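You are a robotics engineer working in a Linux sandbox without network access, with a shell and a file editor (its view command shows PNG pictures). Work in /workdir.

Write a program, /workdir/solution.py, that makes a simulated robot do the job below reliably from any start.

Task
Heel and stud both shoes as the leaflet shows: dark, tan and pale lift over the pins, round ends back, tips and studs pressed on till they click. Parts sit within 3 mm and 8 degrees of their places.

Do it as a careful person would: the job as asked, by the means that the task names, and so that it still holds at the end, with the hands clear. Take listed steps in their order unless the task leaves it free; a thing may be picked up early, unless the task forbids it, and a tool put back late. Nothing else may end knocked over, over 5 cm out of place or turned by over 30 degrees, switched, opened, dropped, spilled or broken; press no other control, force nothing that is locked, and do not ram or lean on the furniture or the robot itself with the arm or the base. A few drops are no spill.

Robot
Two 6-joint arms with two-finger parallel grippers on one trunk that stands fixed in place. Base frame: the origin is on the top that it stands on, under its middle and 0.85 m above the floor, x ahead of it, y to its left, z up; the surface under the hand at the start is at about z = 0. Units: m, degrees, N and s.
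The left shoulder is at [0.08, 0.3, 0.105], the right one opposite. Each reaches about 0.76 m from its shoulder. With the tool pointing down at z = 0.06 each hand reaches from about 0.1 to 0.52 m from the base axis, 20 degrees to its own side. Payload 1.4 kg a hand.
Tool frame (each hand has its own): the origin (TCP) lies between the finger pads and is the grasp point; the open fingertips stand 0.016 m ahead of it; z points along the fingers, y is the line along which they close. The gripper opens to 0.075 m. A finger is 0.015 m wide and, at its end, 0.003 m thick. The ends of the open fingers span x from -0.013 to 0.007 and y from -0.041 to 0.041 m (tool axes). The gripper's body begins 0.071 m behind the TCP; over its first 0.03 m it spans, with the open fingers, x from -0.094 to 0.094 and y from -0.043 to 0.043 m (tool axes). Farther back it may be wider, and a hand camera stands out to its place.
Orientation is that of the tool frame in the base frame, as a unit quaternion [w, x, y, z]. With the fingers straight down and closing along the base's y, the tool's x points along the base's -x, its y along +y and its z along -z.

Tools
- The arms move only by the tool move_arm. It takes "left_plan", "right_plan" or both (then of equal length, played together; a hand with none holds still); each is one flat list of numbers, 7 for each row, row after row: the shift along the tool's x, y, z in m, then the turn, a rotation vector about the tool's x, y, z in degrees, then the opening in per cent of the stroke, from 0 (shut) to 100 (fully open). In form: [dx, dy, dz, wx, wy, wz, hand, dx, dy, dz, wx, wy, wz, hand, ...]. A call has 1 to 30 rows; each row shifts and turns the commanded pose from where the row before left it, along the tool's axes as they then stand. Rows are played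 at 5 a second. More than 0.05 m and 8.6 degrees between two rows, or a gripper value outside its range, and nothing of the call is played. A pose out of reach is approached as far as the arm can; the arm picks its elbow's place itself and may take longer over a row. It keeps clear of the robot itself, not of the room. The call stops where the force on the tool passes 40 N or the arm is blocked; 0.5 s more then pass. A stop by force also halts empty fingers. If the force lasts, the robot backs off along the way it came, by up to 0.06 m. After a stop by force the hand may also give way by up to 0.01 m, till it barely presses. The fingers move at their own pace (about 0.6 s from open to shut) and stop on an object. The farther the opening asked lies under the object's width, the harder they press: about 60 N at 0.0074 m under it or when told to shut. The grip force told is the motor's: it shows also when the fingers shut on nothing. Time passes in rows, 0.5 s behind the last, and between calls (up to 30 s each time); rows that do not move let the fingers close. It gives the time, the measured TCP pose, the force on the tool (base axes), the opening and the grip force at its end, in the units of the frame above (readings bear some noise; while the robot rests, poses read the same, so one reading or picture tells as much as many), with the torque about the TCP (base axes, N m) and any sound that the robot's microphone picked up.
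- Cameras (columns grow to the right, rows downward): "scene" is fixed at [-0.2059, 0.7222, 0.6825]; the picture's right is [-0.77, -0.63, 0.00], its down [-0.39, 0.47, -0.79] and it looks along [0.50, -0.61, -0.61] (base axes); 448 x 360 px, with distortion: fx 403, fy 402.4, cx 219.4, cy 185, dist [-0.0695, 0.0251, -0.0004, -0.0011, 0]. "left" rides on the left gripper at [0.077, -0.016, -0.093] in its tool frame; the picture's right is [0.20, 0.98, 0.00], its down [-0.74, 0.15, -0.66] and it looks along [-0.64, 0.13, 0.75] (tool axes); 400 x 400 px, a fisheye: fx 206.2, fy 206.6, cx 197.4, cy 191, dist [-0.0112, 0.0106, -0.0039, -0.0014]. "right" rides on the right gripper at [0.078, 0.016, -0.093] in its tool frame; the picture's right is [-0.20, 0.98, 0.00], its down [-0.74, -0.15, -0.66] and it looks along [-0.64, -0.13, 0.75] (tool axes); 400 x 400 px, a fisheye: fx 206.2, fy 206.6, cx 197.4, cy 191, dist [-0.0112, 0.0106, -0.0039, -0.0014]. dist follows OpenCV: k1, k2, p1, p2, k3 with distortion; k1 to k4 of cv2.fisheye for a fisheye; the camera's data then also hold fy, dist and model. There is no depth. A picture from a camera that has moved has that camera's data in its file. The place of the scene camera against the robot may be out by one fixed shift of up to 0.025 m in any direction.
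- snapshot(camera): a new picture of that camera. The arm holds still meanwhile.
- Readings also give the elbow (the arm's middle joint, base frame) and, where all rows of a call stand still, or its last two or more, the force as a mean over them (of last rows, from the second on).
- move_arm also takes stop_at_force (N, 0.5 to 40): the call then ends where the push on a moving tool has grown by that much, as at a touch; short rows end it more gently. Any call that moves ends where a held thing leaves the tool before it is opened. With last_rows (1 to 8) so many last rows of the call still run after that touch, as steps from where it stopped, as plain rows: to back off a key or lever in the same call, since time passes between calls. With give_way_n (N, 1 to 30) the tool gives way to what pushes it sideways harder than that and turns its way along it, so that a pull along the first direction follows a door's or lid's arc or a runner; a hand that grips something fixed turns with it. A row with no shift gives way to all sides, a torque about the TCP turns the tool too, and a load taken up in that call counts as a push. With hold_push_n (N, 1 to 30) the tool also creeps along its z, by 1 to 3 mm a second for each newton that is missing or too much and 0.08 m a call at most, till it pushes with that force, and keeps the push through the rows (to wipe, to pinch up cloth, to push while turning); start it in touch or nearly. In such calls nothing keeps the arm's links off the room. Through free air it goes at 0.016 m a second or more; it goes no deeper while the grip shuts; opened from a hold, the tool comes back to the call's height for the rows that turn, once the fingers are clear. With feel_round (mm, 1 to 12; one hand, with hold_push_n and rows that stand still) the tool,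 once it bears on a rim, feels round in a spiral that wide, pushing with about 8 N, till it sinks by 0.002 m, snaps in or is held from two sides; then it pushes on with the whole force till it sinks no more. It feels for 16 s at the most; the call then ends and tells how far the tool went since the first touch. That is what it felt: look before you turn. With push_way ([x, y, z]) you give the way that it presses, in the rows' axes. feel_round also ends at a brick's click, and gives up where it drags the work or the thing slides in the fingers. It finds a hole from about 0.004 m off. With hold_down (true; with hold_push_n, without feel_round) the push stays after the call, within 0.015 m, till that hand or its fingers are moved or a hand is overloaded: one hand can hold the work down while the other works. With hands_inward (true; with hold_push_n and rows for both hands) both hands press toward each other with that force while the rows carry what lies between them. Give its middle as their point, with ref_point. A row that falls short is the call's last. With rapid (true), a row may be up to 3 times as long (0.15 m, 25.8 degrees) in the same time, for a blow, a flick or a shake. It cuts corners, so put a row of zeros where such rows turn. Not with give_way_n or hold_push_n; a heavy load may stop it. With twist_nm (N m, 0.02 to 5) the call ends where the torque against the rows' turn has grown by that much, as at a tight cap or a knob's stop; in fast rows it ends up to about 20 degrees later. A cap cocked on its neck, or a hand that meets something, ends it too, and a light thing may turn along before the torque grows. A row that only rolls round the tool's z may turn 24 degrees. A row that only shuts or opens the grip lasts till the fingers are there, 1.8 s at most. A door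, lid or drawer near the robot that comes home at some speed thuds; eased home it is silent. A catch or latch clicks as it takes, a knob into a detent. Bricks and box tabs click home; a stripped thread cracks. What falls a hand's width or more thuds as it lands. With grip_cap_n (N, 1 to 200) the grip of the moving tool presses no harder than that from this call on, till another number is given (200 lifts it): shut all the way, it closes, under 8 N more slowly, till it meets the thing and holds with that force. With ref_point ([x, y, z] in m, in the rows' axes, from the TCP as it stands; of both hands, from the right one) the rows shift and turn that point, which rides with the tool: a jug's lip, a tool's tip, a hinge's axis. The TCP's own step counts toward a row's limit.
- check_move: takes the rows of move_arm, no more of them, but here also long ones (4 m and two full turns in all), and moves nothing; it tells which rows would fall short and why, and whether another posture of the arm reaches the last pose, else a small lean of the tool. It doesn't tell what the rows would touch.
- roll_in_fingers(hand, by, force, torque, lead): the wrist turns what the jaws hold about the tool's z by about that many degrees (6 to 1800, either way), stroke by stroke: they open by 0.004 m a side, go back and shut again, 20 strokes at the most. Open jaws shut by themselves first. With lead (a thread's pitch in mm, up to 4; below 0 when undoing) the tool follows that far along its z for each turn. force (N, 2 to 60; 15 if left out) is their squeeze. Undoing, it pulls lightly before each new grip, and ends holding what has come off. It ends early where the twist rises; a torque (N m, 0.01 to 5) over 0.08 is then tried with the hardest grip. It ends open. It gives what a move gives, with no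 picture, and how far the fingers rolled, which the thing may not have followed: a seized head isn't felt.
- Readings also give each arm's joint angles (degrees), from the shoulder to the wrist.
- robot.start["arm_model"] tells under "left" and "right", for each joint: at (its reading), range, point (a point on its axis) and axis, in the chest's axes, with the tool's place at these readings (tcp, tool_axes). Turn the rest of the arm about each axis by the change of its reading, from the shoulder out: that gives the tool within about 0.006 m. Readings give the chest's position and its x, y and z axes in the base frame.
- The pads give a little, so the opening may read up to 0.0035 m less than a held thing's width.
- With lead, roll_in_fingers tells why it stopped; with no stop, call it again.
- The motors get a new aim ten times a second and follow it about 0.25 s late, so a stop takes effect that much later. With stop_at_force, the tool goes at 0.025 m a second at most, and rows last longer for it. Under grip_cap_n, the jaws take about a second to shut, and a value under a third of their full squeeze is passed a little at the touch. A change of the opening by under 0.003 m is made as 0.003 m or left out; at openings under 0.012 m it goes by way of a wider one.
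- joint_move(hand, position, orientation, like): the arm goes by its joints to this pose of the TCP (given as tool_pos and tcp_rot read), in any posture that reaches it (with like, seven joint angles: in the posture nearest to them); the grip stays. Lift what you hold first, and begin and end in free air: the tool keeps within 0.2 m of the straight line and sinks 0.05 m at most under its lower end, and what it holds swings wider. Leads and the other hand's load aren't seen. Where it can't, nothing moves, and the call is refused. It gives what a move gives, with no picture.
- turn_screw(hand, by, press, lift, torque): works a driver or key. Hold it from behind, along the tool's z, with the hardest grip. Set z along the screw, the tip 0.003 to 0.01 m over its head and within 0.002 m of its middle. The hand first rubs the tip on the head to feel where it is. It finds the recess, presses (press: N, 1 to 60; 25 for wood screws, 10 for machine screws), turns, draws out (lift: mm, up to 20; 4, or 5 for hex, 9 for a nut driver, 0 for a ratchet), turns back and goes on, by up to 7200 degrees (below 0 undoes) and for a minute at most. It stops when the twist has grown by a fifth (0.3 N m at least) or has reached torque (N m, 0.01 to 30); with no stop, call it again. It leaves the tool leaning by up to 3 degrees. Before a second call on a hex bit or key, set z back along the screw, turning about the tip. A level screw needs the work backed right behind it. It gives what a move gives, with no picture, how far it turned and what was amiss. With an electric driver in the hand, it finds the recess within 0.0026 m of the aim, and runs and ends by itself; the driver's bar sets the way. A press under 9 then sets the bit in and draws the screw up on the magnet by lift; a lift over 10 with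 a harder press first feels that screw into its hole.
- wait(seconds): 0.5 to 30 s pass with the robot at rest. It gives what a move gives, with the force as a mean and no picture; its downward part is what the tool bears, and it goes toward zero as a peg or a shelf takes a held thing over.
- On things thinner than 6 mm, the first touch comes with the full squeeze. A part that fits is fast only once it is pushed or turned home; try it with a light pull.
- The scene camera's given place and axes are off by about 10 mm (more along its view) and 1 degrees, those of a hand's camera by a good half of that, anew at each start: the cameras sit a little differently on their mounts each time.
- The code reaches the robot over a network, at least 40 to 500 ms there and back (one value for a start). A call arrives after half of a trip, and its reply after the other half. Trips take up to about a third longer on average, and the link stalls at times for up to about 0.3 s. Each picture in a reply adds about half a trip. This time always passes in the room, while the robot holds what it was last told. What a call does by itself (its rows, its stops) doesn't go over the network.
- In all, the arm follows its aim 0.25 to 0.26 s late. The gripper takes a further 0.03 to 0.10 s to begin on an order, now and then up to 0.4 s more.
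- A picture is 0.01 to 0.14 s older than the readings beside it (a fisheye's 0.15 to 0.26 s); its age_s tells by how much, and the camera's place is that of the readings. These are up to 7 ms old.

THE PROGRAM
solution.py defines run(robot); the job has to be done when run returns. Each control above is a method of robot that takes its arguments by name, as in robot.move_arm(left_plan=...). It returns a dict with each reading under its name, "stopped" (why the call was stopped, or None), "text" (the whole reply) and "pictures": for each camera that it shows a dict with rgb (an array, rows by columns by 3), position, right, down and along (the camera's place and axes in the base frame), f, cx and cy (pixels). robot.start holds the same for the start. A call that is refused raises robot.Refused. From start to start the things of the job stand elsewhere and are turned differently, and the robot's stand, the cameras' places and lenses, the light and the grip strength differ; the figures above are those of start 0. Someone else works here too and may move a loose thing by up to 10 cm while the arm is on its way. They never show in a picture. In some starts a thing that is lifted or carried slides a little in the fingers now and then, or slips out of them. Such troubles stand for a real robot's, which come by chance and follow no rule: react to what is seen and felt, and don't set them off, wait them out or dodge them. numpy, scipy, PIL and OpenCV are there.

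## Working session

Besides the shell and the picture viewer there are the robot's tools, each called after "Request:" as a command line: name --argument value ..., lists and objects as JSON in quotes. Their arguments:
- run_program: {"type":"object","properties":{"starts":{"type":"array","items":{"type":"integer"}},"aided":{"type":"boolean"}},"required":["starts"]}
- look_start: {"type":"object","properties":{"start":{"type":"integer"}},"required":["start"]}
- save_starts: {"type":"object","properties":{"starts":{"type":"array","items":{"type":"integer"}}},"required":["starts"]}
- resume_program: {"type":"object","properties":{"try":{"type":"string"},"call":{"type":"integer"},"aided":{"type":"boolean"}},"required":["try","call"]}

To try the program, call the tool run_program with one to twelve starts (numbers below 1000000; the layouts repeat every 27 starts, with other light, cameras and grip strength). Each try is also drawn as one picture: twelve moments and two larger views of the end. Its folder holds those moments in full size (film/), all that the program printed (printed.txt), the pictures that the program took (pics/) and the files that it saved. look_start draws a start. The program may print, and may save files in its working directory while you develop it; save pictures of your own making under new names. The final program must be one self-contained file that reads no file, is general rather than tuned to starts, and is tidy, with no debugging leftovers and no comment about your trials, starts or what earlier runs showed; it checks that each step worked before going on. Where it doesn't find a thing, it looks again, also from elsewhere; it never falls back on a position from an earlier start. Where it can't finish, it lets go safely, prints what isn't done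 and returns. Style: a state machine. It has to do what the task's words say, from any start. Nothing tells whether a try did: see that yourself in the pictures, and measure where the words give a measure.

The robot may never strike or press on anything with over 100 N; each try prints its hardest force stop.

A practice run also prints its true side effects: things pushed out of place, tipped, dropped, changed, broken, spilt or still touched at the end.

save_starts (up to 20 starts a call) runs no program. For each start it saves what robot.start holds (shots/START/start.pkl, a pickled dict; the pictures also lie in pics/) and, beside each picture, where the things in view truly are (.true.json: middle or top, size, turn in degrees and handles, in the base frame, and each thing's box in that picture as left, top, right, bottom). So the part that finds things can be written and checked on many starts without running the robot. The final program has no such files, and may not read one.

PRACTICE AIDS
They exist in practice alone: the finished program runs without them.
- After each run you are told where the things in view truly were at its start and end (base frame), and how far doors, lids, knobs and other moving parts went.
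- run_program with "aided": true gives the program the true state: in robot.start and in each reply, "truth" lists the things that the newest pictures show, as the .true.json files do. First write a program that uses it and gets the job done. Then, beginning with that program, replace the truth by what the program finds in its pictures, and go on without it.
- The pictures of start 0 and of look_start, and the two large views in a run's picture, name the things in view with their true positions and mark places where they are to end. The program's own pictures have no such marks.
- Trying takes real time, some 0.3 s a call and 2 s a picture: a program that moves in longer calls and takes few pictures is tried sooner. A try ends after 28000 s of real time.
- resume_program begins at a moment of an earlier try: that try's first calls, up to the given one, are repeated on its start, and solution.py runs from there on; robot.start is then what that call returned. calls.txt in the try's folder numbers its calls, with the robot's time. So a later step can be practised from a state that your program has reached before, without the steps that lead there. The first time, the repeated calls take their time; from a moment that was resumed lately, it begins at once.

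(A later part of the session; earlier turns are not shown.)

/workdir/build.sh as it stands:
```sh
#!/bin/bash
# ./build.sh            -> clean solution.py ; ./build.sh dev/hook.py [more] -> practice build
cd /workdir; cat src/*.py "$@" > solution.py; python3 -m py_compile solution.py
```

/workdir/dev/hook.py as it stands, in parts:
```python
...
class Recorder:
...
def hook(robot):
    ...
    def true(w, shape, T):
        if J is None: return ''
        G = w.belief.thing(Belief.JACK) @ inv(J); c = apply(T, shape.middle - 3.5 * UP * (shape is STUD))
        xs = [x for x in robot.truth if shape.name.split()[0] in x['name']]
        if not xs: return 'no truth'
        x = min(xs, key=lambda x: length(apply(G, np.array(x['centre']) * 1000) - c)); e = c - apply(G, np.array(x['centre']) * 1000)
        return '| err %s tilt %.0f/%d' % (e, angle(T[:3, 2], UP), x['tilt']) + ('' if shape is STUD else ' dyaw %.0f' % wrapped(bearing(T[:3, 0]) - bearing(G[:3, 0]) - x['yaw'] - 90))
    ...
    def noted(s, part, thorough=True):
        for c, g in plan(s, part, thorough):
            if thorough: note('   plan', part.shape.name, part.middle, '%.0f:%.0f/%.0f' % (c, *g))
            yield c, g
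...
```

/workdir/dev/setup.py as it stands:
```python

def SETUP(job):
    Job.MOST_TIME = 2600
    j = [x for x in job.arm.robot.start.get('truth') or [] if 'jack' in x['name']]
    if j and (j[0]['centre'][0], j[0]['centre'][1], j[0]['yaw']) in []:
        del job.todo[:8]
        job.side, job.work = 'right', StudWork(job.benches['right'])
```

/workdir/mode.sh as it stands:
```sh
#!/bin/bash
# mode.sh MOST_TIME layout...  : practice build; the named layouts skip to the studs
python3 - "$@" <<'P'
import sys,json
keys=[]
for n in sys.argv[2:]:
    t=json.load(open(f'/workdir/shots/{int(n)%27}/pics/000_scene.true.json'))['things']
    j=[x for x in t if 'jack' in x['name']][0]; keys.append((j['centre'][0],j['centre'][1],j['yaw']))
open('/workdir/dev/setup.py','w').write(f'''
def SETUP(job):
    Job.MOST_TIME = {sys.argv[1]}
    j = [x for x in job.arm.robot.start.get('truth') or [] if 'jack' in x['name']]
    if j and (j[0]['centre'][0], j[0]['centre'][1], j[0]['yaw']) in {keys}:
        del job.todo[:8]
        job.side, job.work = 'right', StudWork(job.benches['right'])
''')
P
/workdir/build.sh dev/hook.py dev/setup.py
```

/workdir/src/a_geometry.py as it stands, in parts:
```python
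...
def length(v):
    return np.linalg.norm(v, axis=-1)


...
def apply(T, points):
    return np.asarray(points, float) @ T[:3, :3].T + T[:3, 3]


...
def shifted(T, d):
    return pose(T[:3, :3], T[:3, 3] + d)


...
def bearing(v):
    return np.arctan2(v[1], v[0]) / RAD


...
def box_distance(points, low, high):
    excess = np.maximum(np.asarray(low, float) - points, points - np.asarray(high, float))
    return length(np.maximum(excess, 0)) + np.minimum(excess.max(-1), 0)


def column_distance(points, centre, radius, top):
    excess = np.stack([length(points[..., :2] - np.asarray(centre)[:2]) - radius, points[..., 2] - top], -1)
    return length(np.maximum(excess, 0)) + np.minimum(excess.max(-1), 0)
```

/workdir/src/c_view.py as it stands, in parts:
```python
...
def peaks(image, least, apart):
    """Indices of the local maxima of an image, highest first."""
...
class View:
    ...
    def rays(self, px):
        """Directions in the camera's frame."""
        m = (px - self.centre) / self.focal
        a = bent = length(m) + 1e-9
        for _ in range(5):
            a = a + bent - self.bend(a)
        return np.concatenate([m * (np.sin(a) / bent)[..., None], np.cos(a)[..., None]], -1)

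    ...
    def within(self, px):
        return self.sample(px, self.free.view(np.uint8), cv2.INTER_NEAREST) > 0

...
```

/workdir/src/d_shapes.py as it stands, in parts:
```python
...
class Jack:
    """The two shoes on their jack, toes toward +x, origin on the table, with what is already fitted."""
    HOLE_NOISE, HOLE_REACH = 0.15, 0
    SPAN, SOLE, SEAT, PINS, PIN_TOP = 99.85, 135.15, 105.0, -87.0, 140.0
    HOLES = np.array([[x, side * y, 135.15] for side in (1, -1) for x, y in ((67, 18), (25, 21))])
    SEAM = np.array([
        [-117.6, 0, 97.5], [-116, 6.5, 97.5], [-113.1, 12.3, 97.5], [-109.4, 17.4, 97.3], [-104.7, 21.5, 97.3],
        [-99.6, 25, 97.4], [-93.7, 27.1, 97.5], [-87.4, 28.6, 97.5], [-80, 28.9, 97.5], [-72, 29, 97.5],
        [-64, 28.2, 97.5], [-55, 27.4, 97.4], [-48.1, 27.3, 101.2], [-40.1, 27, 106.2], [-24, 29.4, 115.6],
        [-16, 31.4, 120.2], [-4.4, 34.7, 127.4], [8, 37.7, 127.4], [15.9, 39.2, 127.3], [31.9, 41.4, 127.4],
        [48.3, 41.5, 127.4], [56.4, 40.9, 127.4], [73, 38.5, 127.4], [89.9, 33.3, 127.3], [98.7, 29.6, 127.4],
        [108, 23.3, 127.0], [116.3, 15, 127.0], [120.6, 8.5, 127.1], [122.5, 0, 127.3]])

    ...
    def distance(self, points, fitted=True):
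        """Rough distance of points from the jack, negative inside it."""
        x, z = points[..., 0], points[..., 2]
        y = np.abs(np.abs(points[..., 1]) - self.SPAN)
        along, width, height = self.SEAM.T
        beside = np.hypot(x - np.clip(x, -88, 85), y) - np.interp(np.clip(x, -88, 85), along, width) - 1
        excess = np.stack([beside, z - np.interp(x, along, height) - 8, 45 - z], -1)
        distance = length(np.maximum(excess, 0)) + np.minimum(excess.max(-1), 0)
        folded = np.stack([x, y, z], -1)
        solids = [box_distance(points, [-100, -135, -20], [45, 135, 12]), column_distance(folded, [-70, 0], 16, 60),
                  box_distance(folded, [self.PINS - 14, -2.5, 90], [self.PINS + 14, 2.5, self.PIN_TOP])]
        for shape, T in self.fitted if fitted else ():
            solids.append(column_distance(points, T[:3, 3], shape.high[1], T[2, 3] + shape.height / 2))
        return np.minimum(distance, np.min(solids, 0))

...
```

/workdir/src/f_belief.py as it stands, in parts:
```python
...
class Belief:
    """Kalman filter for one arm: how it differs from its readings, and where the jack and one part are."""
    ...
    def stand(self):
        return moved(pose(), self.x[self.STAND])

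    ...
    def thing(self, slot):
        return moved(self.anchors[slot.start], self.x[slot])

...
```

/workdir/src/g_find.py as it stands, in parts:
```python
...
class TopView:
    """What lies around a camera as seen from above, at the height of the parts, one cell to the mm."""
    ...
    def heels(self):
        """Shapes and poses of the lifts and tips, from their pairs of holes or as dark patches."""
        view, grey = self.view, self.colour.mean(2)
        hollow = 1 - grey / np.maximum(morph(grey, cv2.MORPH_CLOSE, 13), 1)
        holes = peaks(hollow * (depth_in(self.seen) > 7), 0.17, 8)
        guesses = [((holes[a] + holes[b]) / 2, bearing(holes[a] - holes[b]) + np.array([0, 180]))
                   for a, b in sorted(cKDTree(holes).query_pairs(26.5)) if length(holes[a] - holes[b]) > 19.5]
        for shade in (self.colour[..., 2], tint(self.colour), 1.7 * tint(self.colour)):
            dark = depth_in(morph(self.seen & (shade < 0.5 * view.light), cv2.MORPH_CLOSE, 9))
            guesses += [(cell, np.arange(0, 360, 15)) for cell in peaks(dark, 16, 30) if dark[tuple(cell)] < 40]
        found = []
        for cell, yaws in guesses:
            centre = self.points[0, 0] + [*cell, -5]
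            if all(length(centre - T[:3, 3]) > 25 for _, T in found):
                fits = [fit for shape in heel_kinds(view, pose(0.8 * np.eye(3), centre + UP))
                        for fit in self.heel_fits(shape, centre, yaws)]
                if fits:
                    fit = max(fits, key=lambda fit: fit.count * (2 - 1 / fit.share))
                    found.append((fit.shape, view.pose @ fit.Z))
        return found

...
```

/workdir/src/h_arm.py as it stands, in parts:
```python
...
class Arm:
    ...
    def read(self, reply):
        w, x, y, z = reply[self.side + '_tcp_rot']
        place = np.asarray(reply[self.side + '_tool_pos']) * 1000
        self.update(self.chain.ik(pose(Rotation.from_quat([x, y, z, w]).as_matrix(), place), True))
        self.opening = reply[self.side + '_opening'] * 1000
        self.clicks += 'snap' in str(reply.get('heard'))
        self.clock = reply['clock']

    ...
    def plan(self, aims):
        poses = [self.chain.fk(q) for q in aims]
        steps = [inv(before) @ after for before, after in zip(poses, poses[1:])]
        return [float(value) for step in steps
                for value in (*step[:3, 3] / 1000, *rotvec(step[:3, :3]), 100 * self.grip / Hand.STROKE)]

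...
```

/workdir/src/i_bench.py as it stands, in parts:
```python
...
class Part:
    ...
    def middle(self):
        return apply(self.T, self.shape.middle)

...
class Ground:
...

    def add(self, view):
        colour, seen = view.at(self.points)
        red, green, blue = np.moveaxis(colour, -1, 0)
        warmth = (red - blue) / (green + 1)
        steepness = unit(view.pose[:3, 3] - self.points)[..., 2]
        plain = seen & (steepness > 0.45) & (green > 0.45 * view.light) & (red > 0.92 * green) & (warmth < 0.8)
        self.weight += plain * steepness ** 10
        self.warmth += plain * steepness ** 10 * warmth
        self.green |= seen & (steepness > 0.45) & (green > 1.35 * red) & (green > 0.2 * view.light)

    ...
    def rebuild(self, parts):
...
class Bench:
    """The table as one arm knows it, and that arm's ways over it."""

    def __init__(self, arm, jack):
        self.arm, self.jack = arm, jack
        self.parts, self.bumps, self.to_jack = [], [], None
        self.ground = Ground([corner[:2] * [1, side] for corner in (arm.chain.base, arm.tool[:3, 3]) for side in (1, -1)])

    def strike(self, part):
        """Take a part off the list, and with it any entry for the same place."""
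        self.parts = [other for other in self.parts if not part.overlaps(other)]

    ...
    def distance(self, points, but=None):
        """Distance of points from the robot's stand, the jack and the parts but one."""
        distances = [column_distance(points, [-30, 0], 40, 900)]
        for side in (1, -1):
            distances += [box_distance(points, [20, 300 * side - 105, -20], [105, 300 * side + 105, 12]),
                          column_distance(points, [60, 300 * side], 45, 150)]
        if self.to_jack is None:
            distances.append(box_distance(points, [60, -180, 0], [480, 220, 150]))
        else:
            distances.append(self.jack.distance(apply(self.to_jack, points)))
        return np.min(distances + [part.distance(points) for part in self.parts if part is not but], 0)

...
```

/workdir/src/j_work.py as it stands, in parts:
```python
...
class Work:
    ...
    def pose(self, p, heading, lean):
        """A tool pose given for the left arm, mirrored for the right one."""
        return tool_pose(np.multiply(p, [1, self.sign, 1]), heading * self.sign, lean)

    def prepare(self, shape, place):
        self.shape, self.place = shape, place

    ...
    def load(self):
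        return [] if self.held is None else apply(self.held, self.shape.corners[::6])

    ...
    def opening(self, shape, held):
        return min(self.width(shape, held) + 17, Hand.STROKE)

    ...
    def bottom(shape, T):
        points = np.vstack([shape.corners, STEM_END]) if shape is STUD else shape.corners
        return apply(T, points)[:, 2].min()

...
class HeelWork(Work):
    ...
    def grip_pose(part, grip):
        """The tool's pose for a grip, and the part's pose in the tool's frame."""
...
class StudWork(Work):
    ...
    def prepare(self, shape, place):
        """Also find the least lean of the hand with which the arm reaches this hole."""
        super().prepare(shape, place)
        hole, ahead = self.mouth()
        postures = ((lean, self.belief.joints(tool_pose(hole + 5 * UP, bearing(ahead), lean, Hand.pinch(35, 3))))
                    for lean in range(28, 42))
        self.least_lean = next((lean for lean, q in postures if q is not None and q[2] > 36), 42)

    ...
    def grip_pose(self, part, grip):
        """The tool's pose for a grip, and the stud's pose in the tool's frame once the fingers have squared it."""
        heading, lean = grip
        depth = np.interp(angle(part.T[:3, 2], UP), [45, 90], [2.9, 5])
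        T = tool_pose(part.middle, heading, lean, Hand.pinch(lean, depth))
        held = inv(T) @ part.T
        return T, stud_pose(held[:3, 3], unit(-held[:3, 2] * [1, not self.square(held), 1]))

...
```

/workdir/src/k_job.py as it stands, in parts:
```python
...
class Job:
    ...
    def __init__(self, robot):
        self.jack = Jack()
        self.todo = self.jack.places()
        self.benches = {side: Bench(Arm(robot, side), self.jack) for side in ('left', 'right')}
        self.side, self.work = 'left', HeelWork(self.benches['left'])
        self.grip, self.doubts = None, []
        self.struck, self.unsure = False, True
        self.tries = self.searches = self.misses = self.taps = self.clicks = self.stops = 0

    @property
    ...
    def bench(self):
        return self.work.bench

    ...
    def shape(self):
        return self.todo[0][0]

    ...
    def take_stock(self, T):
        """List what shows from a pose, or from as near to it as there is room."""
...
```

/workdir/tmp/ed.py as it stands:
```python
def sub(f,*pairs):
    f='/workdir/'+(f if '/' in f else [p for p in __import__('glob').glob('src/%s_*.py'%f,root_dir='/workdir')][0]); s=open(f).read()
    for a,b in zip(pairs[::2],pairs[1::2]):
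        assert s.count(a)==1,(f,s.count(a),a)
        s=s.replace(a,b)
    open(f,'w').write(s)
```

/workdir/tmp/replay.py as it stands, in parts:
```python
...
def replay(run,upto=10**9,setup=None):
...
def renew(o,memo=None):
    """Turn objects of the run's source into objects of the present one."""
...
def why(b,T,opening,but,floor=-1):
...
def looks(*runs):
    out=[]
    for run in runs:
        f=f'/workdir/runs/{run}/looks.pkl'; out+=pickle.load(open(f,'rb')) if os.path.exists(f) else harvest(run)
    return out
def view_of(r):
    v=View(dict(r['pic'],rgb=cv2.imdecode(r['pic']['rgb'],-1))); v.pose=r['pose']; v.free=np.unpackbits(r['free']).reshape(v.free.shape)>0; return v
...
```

View /workdir/tmp/a.png

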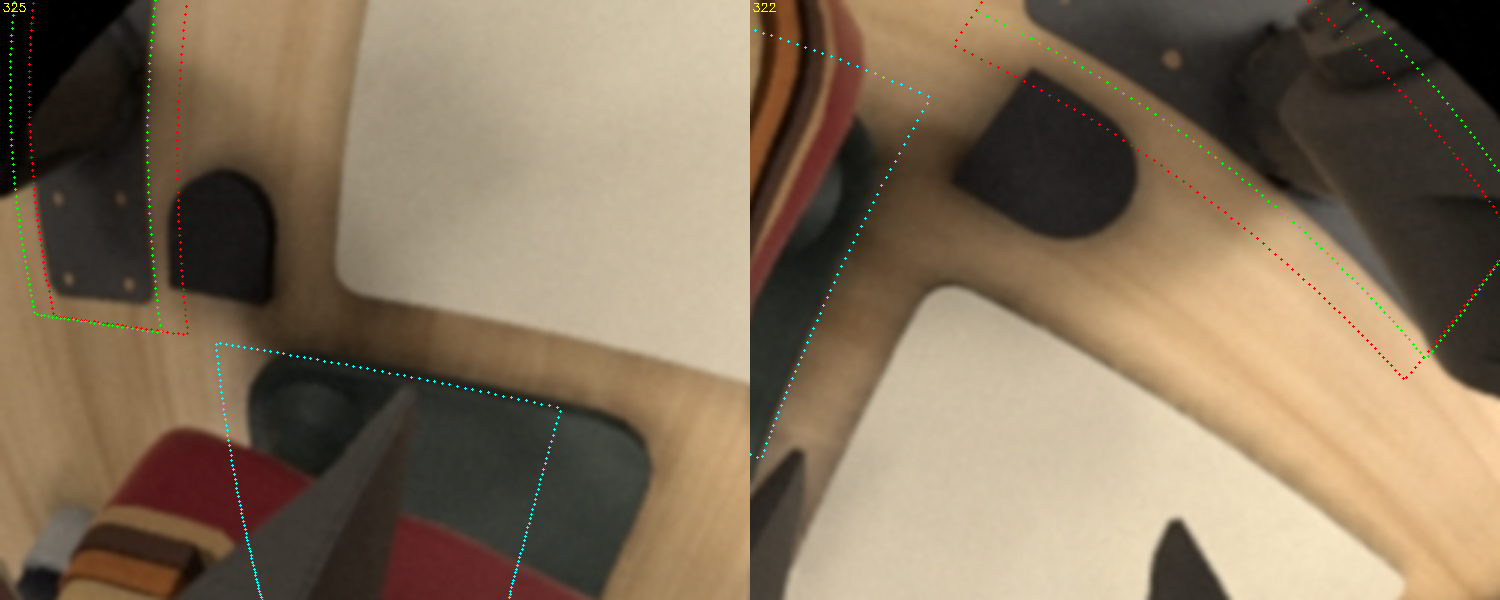

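```bash
cd /workdir && python3 - <<'P'
exec(open('/workdir/tmp/replay.py').read())
R={r['n']:r for r in looks('027_start18')}
r=R[325]; v=view_of(r)
def back(px,z):
    d=v.rays(np.array(px,float)/3+[0,20])@v.pose[:3,:3].T; e=v.pose[:3,3]; return e+d*((z-e[2])/d[...,2])[...,None]
print(apply(inv(r['J']),back([[249,410],[300,357],[600,412],[652,470],[603,590]],10)))
print(back([[152,290],[60,295],[150,100]],5)-[-13.4,0.4,0])
P
python3 - <<'P'
import json
print([x for x in json.load(open('/workdir/shots/18/pics/000_scene.true.json'))['things'] if 'jack' in x['name']])
P
```

```text
[[-87.18 100.86   9.99]
 [-60.82 132.89   9.98]
 [ 60.94 135.56   9.98]
 [ 89.74 113.09   9.99]
 [ 91.56  30.31   9.99]]
[[101.9  213.97   5.  ]
 [ 42.05 206.19   5.  ]
 [105.22 295.06   5.  ]]
[{'name': 'shoe jack', 'centre': [0.235, 0.058, 0.07], 'size': [0.281, 0.235, 0.14], 'yaw': -90.0, 'tilt': 0, 'foot_top_z': [0.0, 0.14], 'box': [124, 132, 258, 261]}]
```

```bash
cd /workdir/tmp && cat > e6.py <<'P'
exec(open('ed.py').read())
sub('d','''box_distance(points, [-100, -135, -20], [45, 135, 12])''','''box_distance(points, *self.BASE)''',
'''    HOLES = np.array([[x, side''','''    BASE = np.array([[-91, -136, -20], [91, 136, 12]])
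    HOLES = np.array([[x, side''')
sub('i','''    def add(self, view):
''','''    def excuse(self, T, box, margin):
        """Leave a box at pose T, whose form is known, and its shadow out of the map."""
        self.footprints |= self.within(apply(T, list(product(*box.T))), margin)

    def add(self, view):
''','''    """The table as one arm knows it, and that arm's ways over it."""
''','''    """The table as one arm knows it, and that arm's ways over it."""
    PLATE = np.array([[20, 208, -20], [104, 392, 10]])
''','''        distances = [column_distance(points, [-30, 0], 40, 900)]
        for side in (1, -1):
            distances += [box_distance(points, [20, 300 * side - 105, -20], [105, 300 * side + 105, 12]),
                          column_distance(points, [60, 300 * side], 45, 150)]
''','''        folded = apply(inv(self.arm.belief.stand()), points)
        folded[..., 1] = np.abs(folded[..., 1])
        distances = [column_distance(folded, [-30, 0], 40, 900), column_distance(folded, [60, 300], 45, 150),
                     box_distance(folded, *self.PLATE)]
''','''    def strike(self, part):
''','''    def mark_known(self):
        belief = self.arm.belief
        self.ground.excuse(belief.thing(Belief.JACK), Jack.BASE, 28)
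        self.ground.excuse(belief.stand(), self.PLATE * [1, self.arm.chain.sign, 1], 15)

    def strike(self, part):
''')
sub('k','''        self.unsure = False
        return good >= 2
''','''        self.unsure = good < 2
        if not self.unsure:
            self.bench.mark_known()
        return not self.unsure
''')
sub('g','''            guesses += [(cell, np.arange(0, 360, 15)) for cell in peaks(dark, 16, 30) if dark[tuple(cell)] < 40]
''','''            guesses += [(cell, np.arange(0, 360, 15)) for cell in peaks(dark, 16, 30) if dark[tuple(cell)] < 40
                        and all(length(cell - other) > 5 or len(yaws) == 2 for other, yaws in guesses)]
''')
P
python3 e6.py; cd ..; python3 - <<'P'
exec(open('/workdir/tmp/replay.py').read())
R={r['n']:r for r in looks('027_start18')}
for n in (319,322,325):
    t=time.time(); print(n,[(a.name,T[:3,3].round()) for a,T in TopView(view_of(R[n]),14).heels()],round(time.time()-t,2))
job=replay('027_start18',325); w=renew(job.work); b=w.bench; b.mark_known(); w.prepare(TIP,job.todo[0][1]); w.take_stock(view_of(R[322])); b.ground.rebuild(b.parts)
for p in b.parts:
    P=list(islice(w.plan(p),8)); print(p.shape.name,p.middle.round(),bearing(p.T[:3,0]),['%.0f:%.0f/%.0f'%(c,*g) for c,g in P])
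    if P: T,h=w.grip_pose(p,P[0][1]); why(b,T,w.opening(p.shape,h),p,w.bottom(p.shape,p.T)+6); why(b,shifted(T,50*UP),w.opening(p.shape,h),p)
P
```

```text
319 [('tip', array([125., 250.,   9.]))] 1.86
322 [('tip', array([125., 245.,   8.]))] 3.91
325 [('tip', array([126., 246.,   7.]))] 1.39
tip [125. 243.   8.] -93.44239508771236 ['199:120/-31', '336:120/-22']
  q [  1.22   4.52 139.67  65.9   75.12  27.93] cost 49
  ball [  7.  -64.5 -60. ] at [182.3  195.01  75.91] gap -6.8 things 3.4 beside [    32.   131072.      192.26    199.45    282.  ]
  ball [  7.  -56.5 -43.3] at [171.03 198.33  61.59] gap -3.5 things 6.5 beside [    30.07 131072.      182.18    189.28    292.  ]
  ball [  7.  -38.6  15.7] at [135.84 200.75  11.02] gap -1.6 things 1.3 beside [    47.2  131072.      146.12    154.32    328.  ]
  q [  1.27  -2.65 133.19  79.49  75.1   27.97] cost 2
  ball [  7.  -52.3 -33.3] at [164.54 199.78 103.02] gap -1.1 things 7.5 beside [    29.73 131072.      174.1     181.04    300.  ]
  ball [  7.  -56.5 -43.3] at [171.03 198.33 111.59] gap -0.9 things 8.2 beside [    30.07 131072.      182.18    189.28    292.  ]
```

```bash
cd /workdir && ./mode.sh 2600; python3 tmp/dry.py 0 | cut -c1-100
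```

```text
Not done: dark lift on the left shoe, dark lift on the right shoe, tan lift on the left shoe, tan li
real 2 robot 40 cpu 3 {}
```

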